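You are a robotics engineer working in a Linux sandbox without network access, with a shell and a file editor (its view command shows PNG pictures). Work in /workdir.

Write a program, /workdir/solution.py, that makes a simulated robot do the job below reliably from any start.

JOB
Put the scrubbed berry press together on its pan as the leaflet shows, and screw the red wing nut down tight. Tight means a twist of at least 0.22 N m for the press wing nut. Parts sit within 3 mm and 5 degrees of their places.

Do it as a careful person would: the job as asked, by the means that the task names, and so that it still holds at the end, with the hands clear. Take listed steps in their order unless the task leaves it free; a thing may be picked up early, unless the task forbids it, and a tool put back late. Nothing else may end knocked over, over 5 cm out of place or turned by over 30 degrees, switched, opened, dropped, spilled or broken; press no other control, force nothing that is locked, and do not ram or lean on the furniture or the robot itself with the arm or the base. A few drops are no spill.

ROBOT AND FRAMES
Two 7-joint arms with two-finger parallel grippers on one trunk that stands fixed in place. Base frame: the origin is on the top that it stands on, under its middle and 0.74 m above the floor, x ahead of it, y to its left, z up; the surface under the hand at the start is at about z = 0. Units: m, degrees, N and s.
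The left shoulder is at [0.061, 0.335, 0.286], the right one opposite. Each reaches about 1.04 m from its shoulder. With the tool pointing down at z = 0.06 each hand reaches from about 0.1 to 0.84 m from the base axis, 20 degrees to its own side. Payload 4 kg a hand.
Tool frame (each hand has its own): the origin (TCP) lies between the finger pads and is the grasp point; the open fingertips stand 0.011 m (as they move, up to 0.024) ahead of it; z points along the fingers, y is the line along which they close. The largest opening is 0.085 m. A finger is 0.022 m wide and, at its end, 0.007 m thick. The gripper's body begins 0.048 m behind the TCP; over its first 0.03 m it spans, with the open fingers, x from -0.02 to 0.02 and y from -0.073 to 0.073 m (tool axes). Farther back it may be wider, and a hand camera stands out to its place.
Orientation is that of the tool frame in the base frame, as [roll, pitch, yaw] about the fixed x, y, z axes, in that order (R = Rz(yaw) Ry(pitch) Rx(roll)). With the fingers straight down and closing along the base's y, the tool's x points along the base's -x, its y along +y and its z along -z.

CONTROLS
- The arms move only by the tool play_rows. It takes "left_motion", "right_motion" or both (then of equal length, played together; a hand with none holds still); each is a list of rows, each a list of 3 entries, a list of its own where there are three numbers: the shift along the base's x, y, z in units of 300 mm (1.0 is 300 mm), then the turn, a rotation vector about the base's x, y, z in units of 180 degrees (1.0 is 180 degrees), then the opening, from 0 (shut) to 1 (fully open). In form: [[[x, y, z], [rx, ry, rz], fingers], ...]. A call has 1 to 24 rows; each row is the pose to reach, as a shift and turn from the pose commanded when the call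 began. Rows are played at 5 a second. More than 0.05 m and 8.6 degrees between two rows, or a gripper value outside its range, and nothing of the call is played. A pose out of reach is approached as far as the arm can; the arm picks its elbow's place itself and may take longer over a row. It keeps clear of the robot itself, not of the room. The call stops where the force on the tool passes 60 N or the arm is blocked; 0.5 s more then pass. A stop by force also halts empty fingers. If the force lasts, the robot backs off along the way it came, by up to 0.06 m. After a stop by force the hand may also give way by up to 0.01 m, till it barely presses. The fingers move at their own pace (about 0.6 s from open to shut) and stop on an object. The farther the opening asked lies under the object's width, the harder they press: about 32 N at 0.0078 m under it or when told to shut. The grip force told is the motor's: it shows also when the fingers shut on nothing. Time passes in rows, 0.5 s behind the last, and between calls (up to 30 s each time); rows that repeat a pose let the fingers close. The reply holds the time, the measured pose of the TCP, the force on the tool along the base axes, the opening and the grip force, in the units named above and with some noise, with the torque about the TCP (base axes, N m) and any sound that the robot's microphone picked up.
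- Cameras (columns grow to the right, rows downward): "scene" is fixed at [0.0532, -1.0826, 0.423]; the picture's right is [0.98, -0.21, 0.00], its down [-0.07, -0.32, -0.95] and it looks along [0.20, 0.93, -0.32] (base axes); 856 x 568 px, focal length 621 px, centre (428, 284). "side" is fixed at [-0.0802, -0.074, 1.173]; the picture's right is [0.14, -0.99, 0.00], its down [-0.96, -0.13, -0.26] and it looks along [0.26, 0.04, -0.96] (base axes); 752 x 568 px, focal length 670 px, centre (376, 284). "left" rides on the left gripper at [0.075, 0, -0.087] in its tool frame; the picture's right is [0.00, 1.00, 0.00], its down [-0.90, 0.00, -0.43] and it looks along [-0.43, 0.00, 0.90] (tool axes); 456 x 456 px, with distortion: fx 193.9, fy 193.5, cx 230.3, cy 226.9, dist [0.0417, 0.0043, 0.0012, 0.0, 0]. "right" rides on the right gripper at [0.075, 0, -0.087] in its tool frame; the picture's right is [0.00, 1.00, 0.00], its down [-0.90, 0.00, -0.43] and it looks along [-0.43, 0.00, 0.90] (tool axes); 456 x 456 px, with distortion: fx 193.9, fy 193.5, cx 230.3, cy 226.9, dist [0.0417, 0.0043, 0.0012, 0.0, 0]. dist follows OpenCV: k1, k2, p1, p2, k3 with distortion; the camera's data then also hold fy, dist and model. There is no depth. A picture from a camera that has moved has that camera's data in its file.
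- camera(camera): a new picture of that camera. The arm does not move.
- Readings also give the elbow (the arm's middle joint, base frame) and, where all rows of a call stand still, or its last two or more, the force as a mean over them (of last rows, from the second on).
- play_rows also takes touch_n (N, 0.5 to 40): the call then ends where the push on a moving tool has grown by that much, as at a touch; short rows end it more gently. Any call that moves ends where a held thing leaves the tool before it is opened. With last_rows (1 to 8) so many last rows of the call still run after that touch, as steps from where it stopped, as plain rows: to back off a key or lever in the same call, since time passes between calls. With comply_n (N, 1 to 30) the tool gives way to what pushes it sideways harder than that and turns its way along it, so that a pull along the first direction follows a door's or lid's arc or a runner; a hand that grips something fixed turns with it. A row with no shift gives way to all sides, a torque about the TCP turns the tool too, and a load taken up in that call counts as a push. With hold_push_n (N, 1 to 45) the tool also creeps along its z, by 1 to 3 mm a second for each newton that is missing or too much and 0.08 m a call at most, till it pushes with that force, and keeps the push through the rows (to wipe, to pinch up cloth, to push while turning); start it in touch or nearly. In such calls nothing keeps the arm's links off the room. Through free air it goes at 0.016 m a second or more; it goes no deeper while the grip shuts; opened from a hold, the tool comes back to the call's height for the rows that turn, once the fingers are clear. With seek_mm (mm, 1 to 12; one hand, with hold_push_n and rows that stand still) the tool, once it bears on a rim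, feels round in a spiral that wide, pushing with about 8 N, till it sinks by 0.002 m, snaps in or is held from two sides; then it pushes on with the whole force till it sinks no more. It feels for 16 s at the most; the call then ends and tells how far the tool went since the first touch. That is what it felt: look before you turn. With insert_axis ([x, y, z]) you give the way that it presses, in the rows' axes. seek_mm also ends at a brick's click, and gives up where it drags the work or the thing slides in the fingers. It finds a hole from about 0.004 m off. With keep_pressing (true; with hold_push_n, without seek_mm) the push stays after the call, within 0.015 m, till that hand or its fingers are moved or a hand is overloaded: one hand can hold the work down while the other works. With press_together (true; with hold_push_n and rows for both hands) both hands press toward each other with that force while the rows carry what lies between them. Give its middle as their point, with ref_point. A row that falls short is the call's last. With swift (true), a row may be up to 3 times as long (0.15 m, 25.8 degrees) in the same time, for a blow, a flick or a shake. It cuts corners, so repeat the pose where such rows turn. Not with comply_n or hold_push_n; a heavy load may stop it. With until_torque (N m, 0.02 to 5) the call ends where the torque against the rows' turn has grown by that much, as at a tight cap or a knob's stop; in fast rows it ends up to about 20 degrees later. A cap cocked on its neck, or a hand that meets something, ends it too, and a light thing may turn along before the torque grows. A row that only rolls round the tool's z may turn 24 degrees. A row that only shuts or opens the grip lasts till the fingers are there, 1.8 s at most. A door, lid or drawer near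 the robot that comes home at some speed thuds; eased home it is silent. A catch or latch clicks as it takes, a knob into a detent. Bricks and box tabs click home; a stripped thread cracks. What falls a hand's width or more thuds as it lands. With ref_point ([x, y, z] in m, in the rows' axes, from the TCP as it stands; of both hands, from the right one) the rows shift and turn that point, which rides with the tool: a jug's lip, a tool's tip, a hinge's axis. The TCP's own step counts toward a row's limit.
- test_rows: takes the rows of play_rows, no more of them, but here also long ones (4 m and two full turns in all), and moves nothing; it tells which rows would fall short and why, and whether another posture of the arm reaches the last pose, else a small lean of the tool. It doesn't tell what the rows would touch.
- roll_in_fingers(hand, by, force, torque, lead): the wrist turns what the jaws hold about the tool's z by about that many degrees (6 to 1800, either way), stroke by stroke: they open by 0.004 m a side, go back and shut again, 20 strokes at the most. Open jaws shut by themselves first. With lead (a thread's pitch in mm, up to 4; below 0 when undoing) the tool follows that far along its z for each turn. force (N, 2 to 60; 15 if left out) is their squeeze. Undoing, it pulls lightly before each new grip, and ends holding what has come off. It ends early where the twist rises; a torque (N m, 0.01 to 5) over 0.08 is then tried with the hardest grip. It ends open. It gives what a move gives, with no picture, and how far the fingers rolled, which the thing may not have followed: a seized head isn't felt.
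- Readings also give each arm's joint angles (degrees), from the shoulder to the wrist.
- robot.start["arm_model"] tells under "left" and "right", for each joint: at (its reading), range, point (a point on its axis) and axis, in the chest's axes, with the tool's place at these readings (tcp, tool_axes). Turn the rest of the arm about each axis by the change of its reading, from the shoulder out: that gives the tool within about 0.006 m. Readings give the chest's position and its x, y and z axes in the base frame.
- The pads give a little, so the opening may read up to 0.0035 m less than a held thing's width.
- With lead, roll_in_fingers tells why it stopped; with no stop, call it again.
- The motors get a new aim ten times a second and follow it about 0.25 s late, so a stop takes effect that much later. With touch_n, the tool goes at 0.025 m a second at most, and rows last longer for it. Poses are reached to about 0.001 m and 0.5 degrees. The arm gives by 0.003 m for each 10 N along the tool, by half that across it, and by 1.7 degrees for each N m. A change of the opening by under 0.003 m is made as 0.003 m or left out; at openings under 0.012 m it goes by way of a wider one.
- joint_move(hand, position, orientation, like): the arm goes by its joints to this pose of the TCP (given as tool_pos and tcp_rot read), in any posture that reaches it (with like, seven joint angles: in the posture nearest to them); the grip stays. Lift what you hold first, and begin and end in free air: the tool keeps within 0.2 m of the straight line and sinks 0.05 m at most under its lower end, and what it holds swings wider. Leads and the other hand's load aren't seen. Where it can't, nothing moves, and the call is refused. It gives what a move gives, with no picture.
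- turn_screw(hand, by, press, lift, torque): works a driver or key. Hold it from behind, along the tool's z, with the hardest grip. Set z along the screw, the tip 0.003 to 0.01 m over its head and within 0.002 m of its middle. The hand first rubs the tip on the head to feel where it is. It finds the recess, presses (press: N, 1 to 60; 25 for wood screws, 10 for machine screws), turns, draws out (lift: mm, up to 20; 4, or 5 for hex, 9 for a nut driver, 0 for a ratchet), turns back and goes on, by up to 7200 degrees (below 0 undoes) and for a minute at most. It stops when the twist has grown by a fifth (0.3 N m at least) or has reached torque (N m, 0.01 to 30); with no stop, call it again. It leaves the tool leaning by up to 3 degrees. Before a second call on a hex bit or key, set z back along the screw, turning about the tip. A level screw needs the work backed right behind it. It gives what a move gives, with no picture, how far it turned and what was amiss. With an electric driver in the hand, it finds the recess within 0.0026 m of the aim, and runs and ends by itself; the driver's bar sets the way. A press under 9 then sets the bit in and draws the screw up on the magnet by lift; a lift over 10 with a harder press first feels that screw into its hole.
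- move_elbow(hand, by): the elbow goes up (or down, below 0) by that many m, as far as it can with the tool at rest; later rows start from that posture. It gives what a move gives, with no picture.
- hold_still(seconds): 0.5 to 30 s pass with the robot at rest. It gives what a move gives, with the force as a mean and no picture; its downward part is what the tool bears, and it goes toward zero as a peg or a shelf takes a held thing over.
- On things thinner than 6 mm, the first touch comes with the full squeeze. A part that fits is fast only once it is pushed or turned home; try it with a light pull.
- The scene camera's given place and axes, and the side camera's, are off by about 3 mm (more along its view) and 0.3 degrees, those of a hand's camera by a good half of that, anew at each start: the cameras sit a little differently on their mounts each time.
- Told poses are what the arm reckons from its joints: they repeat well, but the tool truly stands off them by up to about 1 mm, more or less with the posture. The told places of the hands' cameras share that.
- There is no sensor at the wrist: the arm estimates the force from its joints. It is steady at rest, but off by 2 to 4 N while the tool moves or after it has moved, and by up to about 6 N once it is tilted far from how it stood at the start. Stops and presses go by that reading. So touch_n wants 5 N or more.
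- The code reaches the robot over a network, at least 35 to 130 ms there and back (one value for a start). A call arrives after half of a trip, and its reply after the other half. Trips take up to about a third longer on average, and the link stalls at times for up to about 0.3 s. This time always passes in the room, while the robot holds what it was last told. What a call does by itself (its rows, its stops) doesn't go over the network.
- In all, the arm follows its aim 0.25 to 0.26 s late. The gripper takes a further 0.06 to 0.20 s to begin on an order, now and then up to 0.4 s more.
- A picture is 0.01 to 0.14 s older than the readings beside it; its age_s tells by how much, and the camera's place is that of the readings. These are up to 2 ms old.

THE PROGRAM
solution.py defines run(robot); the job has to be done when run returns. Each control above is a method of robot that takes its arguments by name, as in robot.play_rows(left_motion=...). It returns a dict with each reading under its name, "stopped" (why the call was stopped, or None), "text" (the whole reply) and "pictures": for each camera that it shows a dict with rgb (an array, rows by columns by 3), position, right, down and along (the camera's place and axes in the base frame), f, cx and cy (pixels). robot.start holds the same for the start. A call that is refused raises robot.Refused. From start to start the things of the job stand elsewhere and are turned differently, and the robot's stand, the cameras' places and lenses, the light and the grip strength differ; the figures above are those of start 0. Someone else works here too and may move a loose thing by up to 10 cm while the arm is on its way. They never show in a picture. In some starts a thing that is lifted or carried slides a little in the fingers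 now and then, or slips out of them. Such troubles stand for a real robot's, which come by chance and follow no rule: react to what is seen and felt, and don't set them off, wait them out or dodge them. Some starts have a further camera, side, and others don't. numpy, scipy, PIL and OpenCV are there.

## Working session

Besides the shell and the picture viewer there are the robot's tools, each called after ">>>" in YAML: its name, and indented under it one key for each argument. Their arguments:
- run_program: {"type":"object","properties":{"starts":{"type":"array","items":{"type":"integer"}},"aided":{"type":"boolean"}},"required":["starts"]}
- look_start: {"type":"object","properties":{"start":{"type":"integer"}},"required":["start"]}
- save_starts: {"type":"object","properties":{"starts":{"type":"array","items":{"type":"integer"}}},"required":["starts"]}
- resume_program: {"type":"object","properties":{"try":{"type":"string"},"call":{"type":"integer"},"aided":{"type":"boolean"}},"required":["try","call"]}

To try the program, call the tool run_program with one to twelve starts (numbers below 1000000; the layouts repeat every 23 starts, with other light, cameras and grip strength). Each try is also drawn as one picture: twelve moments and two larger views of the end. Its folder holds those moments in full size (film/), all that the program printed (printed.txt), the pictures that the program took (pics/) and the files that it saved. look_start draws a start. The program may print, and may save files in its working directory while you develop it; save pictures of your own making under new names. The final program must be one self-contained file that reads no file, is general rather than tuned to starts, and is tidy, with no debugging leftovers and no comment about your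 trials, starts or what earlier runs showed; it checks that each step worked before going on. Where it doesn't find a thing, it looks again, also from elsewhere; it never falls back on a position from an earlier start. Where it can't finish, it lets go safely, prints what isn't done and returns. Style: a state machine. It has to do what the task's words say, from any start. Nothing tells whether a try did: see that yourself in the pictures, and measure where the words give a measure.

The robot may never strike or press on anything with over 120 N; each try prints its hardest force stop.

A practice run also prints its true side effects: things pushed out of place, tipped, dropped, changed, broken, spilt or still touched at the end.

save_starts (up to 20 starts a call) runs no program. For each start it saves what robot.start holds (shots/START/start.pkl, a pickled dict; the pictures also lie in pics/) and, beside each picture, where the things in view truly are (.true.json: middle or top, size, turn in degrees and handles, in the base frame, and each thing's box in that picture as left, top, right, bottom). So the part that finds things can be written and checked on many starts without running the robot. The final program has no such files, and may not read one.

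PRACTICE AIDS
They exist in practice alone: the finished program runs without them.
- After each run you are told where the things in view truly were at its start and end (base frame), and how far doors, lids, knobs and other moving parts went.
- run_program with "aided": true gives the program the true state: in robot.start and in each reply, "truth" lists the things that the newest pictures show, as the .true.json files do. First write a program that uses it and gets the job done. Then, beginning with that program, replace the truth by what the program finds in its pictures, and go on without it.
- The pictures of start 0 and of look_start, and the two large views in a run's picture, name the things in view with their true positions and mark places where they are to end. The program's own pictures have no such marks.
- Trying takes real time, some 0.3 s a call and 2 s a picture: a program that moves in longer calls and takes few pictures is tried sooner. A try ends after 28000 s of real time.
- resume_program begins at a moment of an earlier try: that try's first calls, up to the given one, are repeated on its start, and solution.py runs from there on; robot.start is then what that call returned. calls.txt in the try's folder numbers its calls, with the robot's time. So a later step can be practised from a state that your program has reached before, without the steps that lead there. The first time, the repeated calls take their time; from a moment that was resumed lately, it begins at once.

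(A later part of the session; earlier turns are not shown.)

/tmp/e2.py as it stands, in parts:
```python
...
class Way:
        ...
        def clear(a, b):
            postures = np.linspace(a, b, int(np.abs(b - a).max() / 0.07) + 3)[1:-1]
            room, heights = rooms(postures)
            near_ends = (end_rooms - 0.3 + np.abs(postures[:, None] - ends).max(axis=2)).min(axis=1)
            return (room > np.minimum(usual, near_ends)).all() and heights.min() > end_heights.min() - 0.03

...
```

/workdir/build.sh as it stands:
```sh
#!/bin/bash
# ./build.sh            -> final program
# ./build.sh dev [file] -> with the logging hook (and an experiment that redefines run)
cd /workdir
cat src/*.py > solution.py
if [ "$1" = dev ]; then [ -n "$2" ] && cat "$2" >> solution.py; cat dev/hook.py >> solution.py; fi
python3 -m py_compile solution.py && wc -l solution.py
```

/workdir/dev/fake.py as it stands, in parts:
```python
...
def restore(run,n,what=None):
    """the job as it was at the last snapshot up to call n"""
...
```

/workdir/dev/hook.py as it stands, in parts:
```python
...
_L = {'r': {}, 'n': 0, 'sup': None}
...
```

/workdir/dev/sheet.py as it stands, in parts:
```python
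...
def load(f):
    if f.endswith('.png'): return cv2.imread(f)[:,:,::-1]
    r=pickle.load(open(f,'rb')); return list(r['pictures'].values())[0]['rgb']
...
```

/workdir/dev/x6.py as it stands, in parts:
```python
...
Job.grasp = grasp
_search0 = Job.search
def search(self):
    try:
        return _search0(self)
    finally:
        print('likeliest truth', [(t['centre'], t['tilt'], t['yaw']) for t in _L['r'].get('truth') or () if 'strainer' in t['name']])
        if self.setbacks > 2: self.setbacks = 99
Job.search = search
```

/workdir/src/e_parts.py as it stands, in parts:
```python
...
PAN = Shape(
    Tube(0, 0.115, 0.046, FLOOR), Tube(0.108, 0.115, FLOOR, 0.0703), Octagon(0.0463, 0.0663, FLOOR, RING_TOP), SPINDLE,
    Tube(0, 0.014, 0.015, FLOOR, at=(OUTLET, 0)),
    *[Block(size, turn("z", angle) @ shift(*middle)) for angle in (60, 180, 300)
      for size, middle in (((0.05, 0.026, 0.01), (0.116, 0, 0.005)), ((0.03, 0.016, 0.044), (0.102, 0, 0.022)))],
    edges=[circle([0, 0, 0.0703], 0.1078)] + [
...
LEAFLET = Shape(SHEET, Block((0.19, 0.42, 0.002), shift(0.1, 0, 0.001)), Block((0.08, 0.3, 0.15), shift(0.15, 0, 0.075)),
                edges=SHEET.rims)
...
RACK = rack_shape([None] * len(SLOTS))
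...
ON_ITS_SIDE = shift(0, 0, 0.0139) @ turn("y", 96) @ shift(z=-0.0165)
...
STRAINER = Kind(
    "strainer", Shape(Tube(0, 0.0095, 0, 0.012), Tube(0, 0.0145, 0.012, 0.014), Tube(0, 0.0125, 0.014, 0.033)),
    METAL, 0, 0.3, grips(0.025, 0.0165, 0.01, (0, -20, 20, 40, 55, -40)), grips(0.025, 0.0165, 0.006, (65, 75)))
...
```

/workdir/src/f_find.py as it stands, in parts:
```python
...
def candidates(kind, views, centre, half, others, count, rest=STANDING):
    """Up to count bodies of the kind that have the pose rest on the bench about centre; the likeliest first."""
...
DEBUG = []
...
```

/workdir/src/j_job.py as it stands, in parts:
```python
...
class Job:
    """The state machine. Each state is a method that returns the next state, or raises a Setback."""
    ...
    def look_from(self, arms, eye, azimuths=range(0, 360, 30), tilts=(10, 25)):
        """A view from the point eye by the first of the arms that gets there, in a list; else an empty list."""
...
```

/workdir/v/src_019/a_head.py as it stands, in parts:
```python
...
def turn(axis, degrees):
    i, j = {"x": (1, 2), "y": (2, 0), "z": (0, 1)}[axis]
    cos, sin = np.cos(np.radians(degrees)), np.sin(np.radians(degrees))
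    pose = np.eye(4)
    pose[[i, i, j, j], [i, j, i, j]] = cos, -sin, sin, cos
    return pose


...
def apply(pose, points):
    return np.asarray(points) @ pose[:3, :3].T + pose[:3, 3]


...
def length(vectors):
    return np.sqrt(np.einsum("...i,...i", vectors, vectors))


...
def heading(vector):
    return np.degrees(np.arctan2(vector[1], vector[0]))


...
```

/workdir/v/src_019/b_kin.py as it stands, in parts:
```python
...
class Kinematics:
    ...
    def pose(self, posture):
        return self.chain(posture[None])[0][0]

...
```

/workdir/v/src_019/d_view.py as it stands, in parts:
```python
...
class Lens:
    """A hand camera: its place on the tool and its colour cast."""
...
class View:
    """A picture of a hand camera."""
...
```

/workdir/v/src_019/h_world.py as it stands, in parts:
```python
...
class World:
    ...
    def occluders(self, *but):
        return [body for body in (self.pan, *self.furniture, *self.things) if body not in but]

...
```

View /workdir/v/o.png

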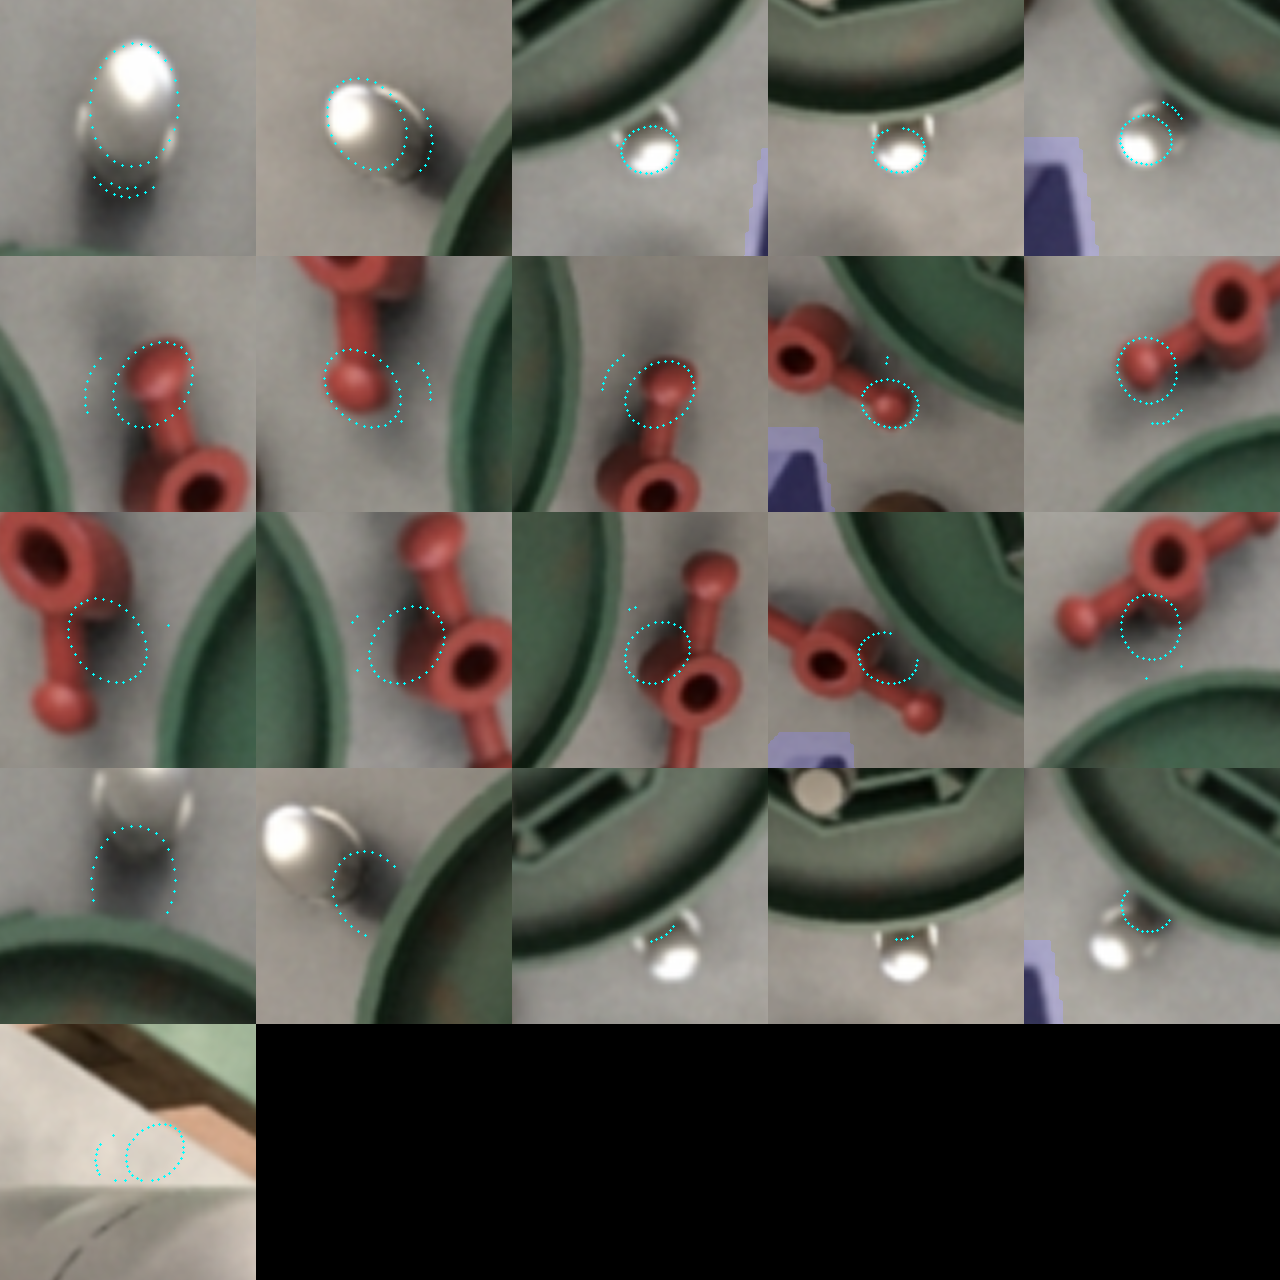

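```bash
cd /workdir/dev; cat > t37.py <<'E'
import pickle,glob,numpy as np
A=[x for f in glob.glob('/workdir/v/margins_*.pkl') for x in pickle.load(open(f,'rb'))]
A=[a for a in A if a[6]<0.007 and a[7]>0.3]
for N,M in ((20,0.3),(40,0.5),(60,0.6)):
  sc=lambda a:a[4]*a[5]/(a[5]+N)+M*a[3]
  print(N,M)
  for name in dict.fromkeys(a[1] for a in A):
    T=[a for a in A if a[1]==name and a[2]]; F=[a for a in A if a[1]==name and not a[2]]
    m=min(min(sc(a) for a in T if a[0]==r)-max([sc(a) for a in F if a[0]==r],default=0) for r in {a[0] for a in T})
    print('  ',name,'true min %.2f'%min(map(sc,T)),'false max',sorted(round(float(sc(a)),2) for a in F)[::-1][:4],'margin %.2f'%m,'merit min %.2f'%min(a[3] for a in T))
E
python3 t37.py
cat > t38.py <<'E'
"""lying strainer detection"""
from fake import *
from PIL import Image
SH={'pan':PAN,'rack':RACK,'leaf':LEAFLET}
def lying_cases():
    for d in pickle.load(open('/workdir/v/lying_strainer.pkl','rb')):
        if d['run']=='020_start3' and d['n']>60 and len(d['raw'])<5: pass
        j=restore(d['run'],d['n'],'search'); d['others']=j.world.occluders(j.task.part)
        d['views']=[View(p,Lens(m,c),t,o) for p,m,c,t,o,_ in d['raw']]
        yield d
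if __name__=='__main__':
  rows=[]
  for d in lying_cases():
    if not d['true']: continue
    V=d['views'][:4]; DEBUG.clear(); t0=time.time(); c=np.array(d['true']['centre'])
    if length((c-d['foot'])[:2])>0.16: print(d['run'],d['n'],'elsewhere'); continue
    candidates(STRAINER,V,d['foot'],0.16,d['others'],1,ON_ITS_SIDE); L=list(DEBUG); DEBUG.clear(); candidates(STRAINER,V,d['foot'],0.16,d['others'],1); S=list(DEBUG)
    f=lambda L:[(round(float(m),2),round(float(s[0]),2),s[1],round(1e3*length((b.middle-c)[:2])),round(heading(b.pose[:2,2]))) for _,m,s,ov,ts,b in sorted(L,key=lambda x:-x[2][0]) if ov<0.007 and ts>0.3][:2]
    print(d['run'][4:],d['n'],'yaw',d['true']['yaw'],'lying',f(L),'standing',f(S)[:1],round(time.time()-t0))
E
python3 t38.py
```

```text
20 0.3
   stave rack true min 0.87 false max [0.24, 0.24, 0.23, 0.23] margin 0.70 merit min 0.54
   press plate true min 1.05 false max [0.57, 0.56, 0.56, 0.56] margin 0.51 merit min 0.81
   wing nut true min 0.68 false max [] margin 0.68 merit min 0.11
   collar true min 0.98 false max [] margin 0.98 merit min 0.55
   spacer true min 0.95 false max [0.36, 0.35, 0.34, 0.34] margin 0.66 merit min 0.56
   hoop true min 0.86 false max [0.34, 0.31, 0.31, 0.31] margin 0.58 merit min 0.47
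   drain plate true min 0.73 false max [0.33, 0.32, 0.31, 0.31] margin 0.49 merit min 0.32
   strainer true min 0.54 false max [0.6, 0.56, 0.45, 0.42] margin -0.00 merit min 0.56
40 0.5
   stave rack true min 0.95 false max [0.26, 0.26, 0.26, 0.26] margin 0.77 merit min 0.54
   press plate true min 1.20 false max [0.62, 0.62, 0.62, 0.61] margin 0.60 merit min 0.81
   wing nut true min 0.69 false max [] margin 0.69 merit min 0.11
   collar true min 1.05 false max [] margin 1.05 merit min 0.55
   spacer true min 1.08 false max [0.36, 0.35, 0.34, 0.34] margin 0.78 merit min 0.56
   hoop true min 0.95 false max [0.43, 0.4, 0.4, 0.39] margin 0.57 merit min 0.47
   drain plate true min 0.78 false max [0.39, 0.39, 0.38, 0.38] margin 0.47 merit min 0.32
   strainer true min 0.63 false max [0.59, 0.55, 0.5, 0.49] margin 0.11 merit min 0.56
60 0.6
   stave rack true min 0.97 false max [0.27, 0.27, 0.27, 0.27] margin 0.80 merit min 0.54
   press plate true min 1.26 false max [0.64, 0.64, 0.64, 0.64] margin 0.64 merit min 0.81
   wing nut true min 0.67 false max [] margin 0.67 merit min 0.11
   collar true min 1.06 false max [] margin 1.06 merit min 0.55
   spacer true min 1.11 false max [0.36, 0.35, 0.34, 0.34] margin 0.83 merit min 0.56
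   hoop true min 0.99 false max [0.48, 0.45, 0.44, 0.44] margin 0.56 merit min 0.47
   drain plate true min 0.80 false max [0.43, 0.42, 0.42, 0.41] margin 0.46 merit min 0.32
   strainer true min 0.66 false max [0.56, 0.53, 0.52, 0.52] margin 0.18 merit min 0.56
start0 51 yaw 157.0 lying [(0.3, 0.3, 246, 28, 143), (0.53, 0.28, 247, 28, 144)] standing [(0.32, 0.24, 150, 5, 0)] 7
020_start0 81 elsewhere
020_start0 112 elsewhere
start3 50 yaw 58.0 lying [(0.63, 0.29, 254, 11, 63), (0.43, 0.29, 199, 141, 101)] standing [(0.36, 0.22, 148, 8, 0)] 6
020_start3 79 elsewhere
020_start3 97 elsewhere
start5 51 yaw -16.0 lying [(0.3, 0.33, 244, 145, -136), (0.58, 0.32, 260, 9, 169)] standing [(0.17, 0.24, 150, 8, 0)] 7
start5 80 yaw -16.0 lying [(0.29, 0.38, 161, 151, -137), (0.59, 0.35, 190, 4, 166)] standing [(0.58, 0.25, 112, 9, 0)] 5
020_start5 111 elsewhere
start11 56 yaw 146.0 lying [(0.32, 0.41, 79, 98, 80), (0.65, 0.3, 243, 11, 123)] standing [(0.17, 0.28, 148, 17, 0)] 7
020_start11 87 elsewhere
020_start11 115 elsewhere
start14 49 yaw -18.0 lying [(0.42, 0.42, 203, 211, -31), (0.36, 0.34, 194, 159, 155)] standing [(0.61, 0.36, 110, 18, 0)] 6
start14 71 yaw -16.0 lying [(0.35, 0.3, 203, 166, -5), (0.64, 0.29, 256, 14, 155)] standing [(0.5, 0.27, 149, 5, 0)] 6
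020_start14 101 elsewhere
start17 51 yaw 153.0 lying [(0.59, 0.33, 251, 9, 139), (0.42, 0.22, 226, 138, 36)] standing [(0.16, 0.22, 149, 10, 0)] 6
start17 79 yaw 153.0 lying [(0.59, 0.45, 236, 1, 63), (0.28, 0.12, 227, 23, -2)] standing [(0.36, 0.08, 87, 150, 0)] 6
start17 109 yaw 153.0 lying [(0.57, 0.35, 195, 3, 78), (0.36, 0.24, 117, 162, 3)] standing [(0.19, 0.24, 111, 6, 0)] 5
start20 49 yaw -37.0 lying [(0.57, 0.29, 270, 8, 131), (0.29, 0.2, 259, 15, -53)] standing [(0.04, 0.34, 152, 10, 0)] 6
020_start20 78 elsewhere
start20 111 yaw -37.0 lying [(0.53, 0.28, 250, 6, -54)] standing [(0.17, 0.3, 149, 5, 0)] 6
```

```bash
cd /workdir; python3 - <<'E'
s=open('dev/x6.py').read()
s=s[:s.index('_search0 = Job.search')]+'''def search(self):
    task, world = self.task, self.world
    arms = sorted(self.arms, key=lambda arm: arm is not task.arm)
    def around(centre, r, h, azs):
        return [view for az in azs for view in self.look_from(arms, centre * [1, 1, 0] + apply(turn("z", az), (r, 0, h)), tilts=[10])]
    around(task.foot, 0.1, 0.35, range(0, 360, 90))
    t = [t for t in _L['r'].get('truth') or () if 'strainer' in t['name']]
    c = np.array(t[0]['centre']) if t else task.foot
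    print('@%d likeliest truth' % _L['n'], t)
    for az in range(0, 360, 90):
        self.look_from(arms, c * [1, 1, 0] + apply(turn("z", az), (0.02, 0, 0.18)), az + np.array([-30, 0, 30]), [10, 0])
    self.setbacks = 99
    return self.finish
Job.search = search
'''
open('dev/x7.py','w').write(s)
E
./build.sh dev dev/x7.py
```

```text
2096 solution.py
```

>>> run_program:
  starts: [3,8,9,13,17,22]
  aided: true

```text
start 3: the program ran to its end; ended at 168 s after 72 calls; force stops 0; side effects: none; picture: runs/021_start3/film.png
truly, at the start (base frame, m): outlet strainer middle [0.439, -0.308, 0.018], turned 55.0 degrees; drain plate middle [0.152, -0.012, 0.01], turned 16.0 degrees; wooden press plate middle [0.274, -0.279, 0.015], turned 176.0 degrees; spacer block middle [0.447, -0.162, 0.011], turned -21.0 degrees; spacer block middle [0.104, -0.127, 0.011], turned 95.0 degrees; spacer block middle [0.345, -0.518, 0.011], turned -53.0 degrees; thrust collar middle [0.194, -0.165, 0.005], turned 70.0 degrees; oak stave middle [0.327, 0.184, 0.054], turned -76.0 degrees; oak stave middle [0.372, 0.195, 0.054], turned -76.0 degrees; oak stave middle [0.417, 0.205, 0.054], turned -76.0 degrees; oak stave middle [0.461, 0.216, 0.054], turned -76.0 degrees; oak stave middle [0.343, 0.12, 0.054], turned -76.0 degrees; oak stave middle [0.387, 0.13, 0.054], turned -76.0 degrees; oak stave middle [0.432, 0.141, 0.054], turned -76.0 degrees; oak stave middle [0.477, 0.152, 0.054], turned -76.0 degrees; basket hoop middle [0.31, 0.385, 0.022], turned -127.0 degrees
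truly, at the end (base frame, m): outlet strainer middle [0.449, -0.312, 0.014], turned 58.0 degrees; drain plate middle [0.152, -0.012, 0.01], turned 16.0 degrees; wooden press plate middle [0.274, -0.279, 0.015], turned 176.0 degrees; spacer block middle [0.447, -0.162, 0.011], turned -21.0 degrees; spacer block middle [0.104, -0.127, 0.011], turned 95.0 degrees; spacer block middle [0.345, -0.518, 0.011], turned -53.0 degrees; thrust collar middle [0.194, -0.165, 0.005], turned 70.0 degrees; oak stave middle [0.327, 0.184, 0.054], turned -76.0 degrees; oak stave middle [0.372, 0.195, 0.054], turned -76.0 degrees; oak stave middle [0.417, 0.205, 0.054], turned -76.0 degrees; oak stave middle [0.461, 0.216, 0.054], turned -76.0 degrees; oak stave middle [0.343, 0.12, 0.054], turned -76.0 degrees; oak stave middle [0.387, 0.13, 0.054], turned -76.0 degrees; oak stave middle [0.432, 0.141, 0.054], turned -76.0 degrees; oak stave middle [0.477, 0.152, 0.054], turned -76.0 degrees; basket hoop middle [0.31, 0.385, 0.022], turned -127.0 degrees

start 8: the program ran to its end; ended at 187 s after 76 calls; force stops 0; side effects: none; picture: runs/021_start8/film.png
truly, at the start (base frame, m): outlet strainer middle [0.201, -0.152, 0.018], turned 162.0 degrees; drain plate middle [0.162, -0.048, 0.01], turned 39.0 degrees; wooden press plate middle [0.352, -0.438, 0.015], turned 174.0 degrees; spacer block middle [0.47, -0.109, 0.011], turned 51.0 degrees; spacer block middle [0.521, -0.234, 0.011], turned 150.0 degrees; spacer block middle [0.428, 0.069, 0.011], turned 55.0 degrees; thrust collar middle [0.409, -0.286, 0.005], turned 8.0 degrees; oak stave middle [0.135, 0.254, 0.054], turned -89.0 degrees; oak stave middle [0.181, 0.255, 0.054], turned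 -89.0 degrees; oak stave middle [0.227, 0.256, 0.054], turned -89.0 degrees; oak stave middle [0.273, 0.257, 0.054], turned -89.0 degrees; oak stave middle [0.136, 0.188, 0.054], turned -89.0 degrees; oak stave middle [0.182, 0.189, 0.054], turned -89.0 degrees; oak stave middle [0.228, 0.19, 0.054], turned -89.0 degrees; oak stave middle [0.274, 0.191, 0.054], turned -89.0 degrees; basket hoop middle [0.434, 0.348, 0.022], turned -116.0 degrees
truly, at the end (base frame, m): outlet strainer middle [0.325, -0.107, 0.014], turned -69.0 degrees; drain plate middle [0.162, -0.048, 0.01], turned 39.0 degrees; wooden press plate middle [0.352, -0.438, 0.015], turned 174.0 degrees; spacer block middle [0.47, -0.109, 0.011], turned 51.0 degrees; spacer block middle [0.521, -0.234, 0.011], turned 150.0 degrees; spacer block middle [0.428, 0.069, 0.011], turned 55.0 degrees; thrust collar middle [0.409, -0.286, 0.005], turned 8.0 degrees; oak stave middle [0.135, 0.254, 0.054], turned -89.0 degrees; oak stave middle [0.181, 0.255, 0.054], turned -89.0 degrees; oak stave middle [0.227, 0.256, 0.054], turned -89.0 degrees; oak stave middle [0.273, 0.257, 0.054], turned -89.0 degrees; oak stave middle [0.136, 0.188, 0.054], turned -89.0 degrees; oak stave middle [0.182, 0.189, 0.054], turned -89.0 degrees; oak stave middle [0.228, 0.19, 0.054], turned -89.0 degrees; oak stave middle [0.274, 0.191, 0.054], turned -89.0 degrees; basket hoop middle [0.434, 0.348, 0.022], turned -116.0 degrees

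start 9: the program ran to its end; ended at 173 s after 70 calls; force stops 0; side effects: none; picture: runs/021_start9/film.png
truly, at the start (base frame, m): outlet strainer middle [0.295, -0.41, 0.018], turned 120.0 degrees; drain plate middle [0.278, -0.276, 0.01], turned -35.0 degrees; wooden press plate middle [0.589, -0.309, 0.015], turned 123.0 degrees; spacer block middle [0.471, -0.489, 0.011], turned -54.0 degrees; spacer block middle [0.139, -0.196, 0.011], turned -97.0 degrees; spacer block middle [0.304, -0.603, 0.011], turned 104.0 degrees; thrust collar middle [0.433, -0.209, 0.005], turned 96.0 degrees; oak stave middle [0.166, 0.128, 0.054], turned -73.0 degrees; oak stave middle [0.21, 0.141, 0.054], turned -73.0 degrees; oak stave middle [0.254, 0.155, 0.054], turned -73.0 degrees; oak stave middle [0.298, 0.168, 0.054], turned -73.0 degrees; oak stave middle [0.185, 0.065, 0.054], turned -73.0 degrees; oak stave middle [0.229, 0.078, 0.054], turned -73.0 degrees; oak stave middle [0.273, 0.091, 0.054], turned -73.0 degrees; oak stave middle [0.317, 0.105, 0.054], turned -73.0 degrees; basket hoop middle [0.363, 0.316, 0.022], turned 29.0 degrees
truly, at the end (base frame, m): outlet strainer middle [0.379, -0.558, 0.018], turned 104.0 degrees; drain plate middle [0.278, -0.276, 0.01], turned -35.0 degrees; wooden press plate middle [0.589, -0.309, 0.015], turned 123.0 degrees; spacer block middle [0.471, -0.489, 0.011], turned -54.0 degrees; spacer block middle [0.139, -0.196, 0.011], turned -97.0 degrees; spacer block middle [0.304, -0.603, 0.011], turned 104.0 degrees; thrust collar middle [0.433, -0.209, 0.005], turned 96.0 degrees; oak stave middle [0.166, 0.128, 0.054], turned -73.0 degrees; oak stave middle [0.21, 0.141, 0.054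], turned -73.0 degrees; oak stave middle [0.254, 0.155, 0.054], turned -73.0 degrees; oak stave middle [0.298, 0.168, 0.054], turned -73.0 degrees; oak stave middle [0.185, 0.065, 0.054], turned -73.0 degrees; oak stave middle [0.229, 0.078, 0.054], turned -73.0 degrees; oak stave middle [0.273, 0.091, 0.054], turned -73.0 degrees; oak stave middle [0.317, 0.105, 0.054], turned -73.0 degrees; basket hoop middle [0.363, 0.316, 0.022], turned 29.0 degrees

start 13: the program ran to its end; ended at 196 s after 72 calls; force stops 0; side effects: none; picture: runs/021_start13/film.png
truly, at the start (base frame, m): outlet strainer middle [0.306, -0.182, 0.018], turned 107.0 degrees; drain plate middle [0.112, -0.042, 0.01], turned 174.0 degrees; wooden press plate middle [0.45, -0.373, 0.015], turned 157.0 degrees; spacer block middle [0.444, -0.016, 0.011], turned -30.0 degrees; spacer block middle [0.365, -0.251, 0.011], turned 69.0 degrees; spacer block middle [0.535, -0.183, 0.011], turned -177.0 degrees; thrust collar middle [0.459, -0.172, 0.005], turned -4.0 degrees; oak stave middle [0.222, 0.337, 0.054], turned -99.0 degrees; oak stave middle [0.267, 0.33, 0.054], turned -99.0 degrees; oak stave middle [0.312, 0.322, 0.054], turned -99.0 degrees; oak stave middle [0.358, 0.315, 0.054], turned -99.0 degrees; oak stave middle [0.211, 0.272, 0.054], turned -99.0 degrees; oak stave middle [0.257, 0.265, 0.054], turned -99.0 degrees; oak stave middle [0.302, 0.257, 0.054], turned -99.0 degrees; oak stave middle [0.347, 0.25, 0.054], turned -99.0 degrees; basket hoop middle [0.254, 0.488, 0.022], turned -21.0 degrees
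truly, at the end (base frame, m): outlet strainer middle [0.291, -0.198, 0.014], turned 145.0 degrees; drain plate middle [0.112, -0.042, 0.01], turned 174.0 degrees; wooden press plate middle [0.45, -0.373, 0.015], turned 157.0 degrees; spacer block middle [0.444, -0.016, 0.011], turned -30.0 degrees; spacer block middle [0.365, -0.251, 0.011], turned 69.0 degrees; spacer block middle [0.535, -0.183, 0.011], turned -177.0 degrees; thrust collar middle [0.459, -0.172, 0.005], turned -4.0 degrees; oak stave middle [0.222, 0.337, 0.054], turned -99.0 degrees; oak stave middle [0.267, 0.33, 0.054], turned -99.0 degrees; oak stave middle [0.312, 0.322, 0.054], turned -99.0 degrees; oak stave middle [0.358, 0.315, 0.054], turned -99.0 degrees; oak stave middle [0.211, 0.272, 0.054], turned -99.0 degrees; oak stave middle [0.257, 0.265, 0.054], turned -99.0 degrees; oak stave middle [0.302, 0.257, 0.054], turned -99.0 degrees; oak stave middle [0.347, 0.25, 0.054], turned -99.0 degrees; basket hoop middle [0.254, 0.488, 0.022], turned -21.0 degrees

start 17: the program ran to its end; ended at 192 s after 73 calls; force stops 0; side effects: none; picture: runs/021_start17/film.png
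truly, at the start (base frame, m): outlet strainer middle [0.144, 0.12, 0.018], turned 149.0 degrees; drain plate middle [0.127, -0.001, 0.01], turned 16.0 degrees; wooden press plate middle [0.136, -0.209, 0.015], turned 61.0 degrees; spacer block middle [0.277, -0.006, 0.011], turned -7.0 degrees; spacer block middle [0.419, -0.002, 0.011], turned -92.0 degrees; spacer block middle [0.281, -0.112, 0.011], turned 170.0 degrees; thrust collar middle [0.398, -0.181, 0.005], turned -76.0 degrees; oak stave middle [0.298, 0.409, 0.054], turned -82.0 degrees; oak stave middle [0.344, 0.415, 0.054], turned -82.0 degrees; oak stave middle [0.389, 0.422, 0.054], turned -82.0 degrees; oak stave middle [0.435, 0.428, 0.054], turned -82.0 degrees; oak stave middle [0.307, 0.344, 0.054], turned -82.0 degrees; oak stave middle [0.353, 0.35, 0.054], turned -82.0 degrees; oak stave middle [0.398, 0.356, 0.054], turned -82.0 degrees; oak stave middle [0.444, 0.362, 0.054], turned -82.0 degrees; basket hoop middle [0.327, 0.584, 0.022], turned -179.0 degrees
truly, at the end (base frame, m): outlet strainer middle [0.159, 0.143, 0.014], turned 148.0 degrees; drain plate middle [0.127, -0.001, 0.01], turned 16.0 degrees; wooden press plate middle [0.136, -0.209, 0.015], turned 61.0 degrees; spacer block middle [0.277, -0.006, 0.011], turned -7.0 degrees; spacer block middle [0.419, -0.002, 0.011], turned -92.0 degrees; spacer block middle [0.281, -0.112, 0.011], turned 170.0 degrees; thrust collar middle [0.398, -0.181, 0.005], turned -76.0 degrees; oak stave middle [0.298, 0.409, 0.054], turned -82.0 degrees; oak stave middle [0.344, 0.415, 0.054], turned -82.0 degrees; oak stave middle [0.389, 0.422, 0.054], turned -82.0 degrees; oak stave middle [0.435, 0.428, 0.054], turned -82.0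 degrees; oak stave middle [0.307, 0.344, 0.054], turned -82.0 degrees; oak stave middle [0.353, 0.35, 0.054], turned -82.0 degrees; oak stave middle [0.398, 0.356, 0.054], turned -82.0 degrees; oak stave middle [0.444, 0.362, 0.054], turned -82.0 degrees; basket hoop middle [0.327, 0.584, 0.022], turned -179.0 degrees

start 22: the program ran to its end; ended at 173 s after 71 calls; force stops 0; side effects: none; picture: runs/021_start22/film.png
truly, at the start (base frame, m): outlet strainer middle [0.456, -0.147, 0.018], turned -159.0 degrees; drain plate middle [0.158, -0.241, 0.01], turned 89.0 degrees; wooden press plate middle [0.176, -0.472, 0.015], turned -118.0 degrees; spacer block middle [0.333, -0.435, 0.011], turned -159.0 degrees; spacer block middle [0.213, -0.339, 0.011], turned -119.0 degrees; spacer block middle [0.386, -0.219, 0.011], turned -174.0 degrees; thrust collar middle [0.339, -0.323, 0.005], turned -115.0 degrees; oak stave middle [0.135, 0.111, 0.054], turned -66.0 degrees; oak stave middle [0.177, 0.129, 0.054], turned -66.0 degrees; oak stave middle [0.219, 0.148, 0.054], turned -66.0 degrees; oak stave middle [0.261, 0.166, 0.054], turned -66.0 degrees; oak stave middle [0.161, 0.05, 0.054], turned -66.0 degrees; oak stave middle [0.203, 0.069, 0.054], turned -66.0 degrees; oak stave middle [0.245, 0.087, 0.054], turned -66.0 degrees; oak stave middle [0.288, 0.105, 0.054], turned -66.0 degrees; basket hoop middle [0.372, 0.341, 0.022], turned -11.0 degrees
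truly, at the end (base frame, m): outlet strainer middle [0.457, -0.184, 0.014], turned -179.0 degrees; drain plate middle [0.158, -0.241, 0.01], turned 89.0 degrees; wooden press plate middle [0.176, -0.472, 0.015], turned -118.0 degrees; spacer block middle [0.333, -0.435, 0.011], turned -159.0 degrees; spacer block middle [0.213, -0.339, 0.011], turned -119.0 degrees; spacer block middle [0.386, -0.219, 0.011], turned -174.0 degrees; thrust collar middle [0.339, -0.323, 0.005], turned -115.0 degrees; oak stave middle [0.135, 0.111, 0.054], turned -66.0 degrees; oak stave middle [0.177, 0.129, 0.054], turned -66.0 degrees; oak stave middle [0.219, 0.148, 0.054], turned -66.0 degrees; oak stave middle [0.261, 0.166, 0.054], turned -66.0 degrees; oak stave middle [0.161, 0.05, 0.054], turned -66.0 degrees; oak stave middle [0.203, 0.069, 0.054], turned -66.0 degrees; oak stave middle [0.245, 0.087, 0.054], turned -66.0 degrees; oak stave middle [0.288, 0.105, 0.054], turned -66.0 degrees; basket hoop middle [0.372, 0.341, 0.022], turned -11.0 degrees
```

```bash
cd /workdir && wc -l src/*.py && cat build.sh && ls dev runs 2>/dev/null | head -120
```

```text
   88 src/a_head.py
  120 src/b_kin.py
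  121 src/c_shapes.py
  245 src/d_view.py
  161 src/e_parts.py
  265 src/f_find.py
  185 src/g_arm.py
  172 src/h_world.py
  594 src/j_job.py
 1951 total
#!/bin/bash
# ./build.sh            -> final program
# ./build.sh dev [file] -> with the logging hook (and an experiment that redefines run)
cd /workdir
cat src/*.py > solution.py
if [ "$1" = dev ]; then [ -n "$2" ] && cat "$2" >> solution.py; cat dev/hook.py >> solution.py; fi
python3 -m py_compile solution.py && wc -l solution.py
dev:
collect.py
collect2.py
common.py
ed.py
ev.sh
fake.py
geo.py
held.py
hook.py
mkstate.py
pic.py
plan_all.py
replay.py
sheet.py
slips.py
snap.py
state.py
t1.py
t10.py
t11.py
t12.py
t13.py
t14.py
t15.py
t16.py
t17.py
t18.py
t19.py
t2.py
t20.py
t21.py
t22.py
t23.py
t24.py
t25.py
t26.py
t27.py
t28.py
t29.py
t3.py
t30.py
t31.py
t32.py
t33.py
t34.py
t35.py
t36.py
t37.py
t38.py
t4.py
t5.py
t6.py
t7.py
t8.py
t9.py
x1.py
x2.py
x3.py
x3_body.py
x4.py
x5.py
x6.py
x7.py
xlib.py

runs:
003_start5
004_start0
005_start0
006_start0
007_start0
008_start21
009_start0
009_start19
010_start10
010_start11
010_start13
010_start17
010_start18
010_start2
010_start21
010_start3
010_start4
010_start5
010_start6
010_start8
011_start0
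011_start10
011_start20
011_start4
012_start0
012_start10
012_start20
012_start4
013_start0
013_start1
013_start10
013_start13
013_start20
013_start3
013_start4
013_start5
014_start5
015_start5
016_start0
016_start1
016_start12
016_start13
016_start14
016_start2
016_start5
016_start6
016_start7
016_start8
017_start10
017_start11
017_start15
017_start16
017_start17
```

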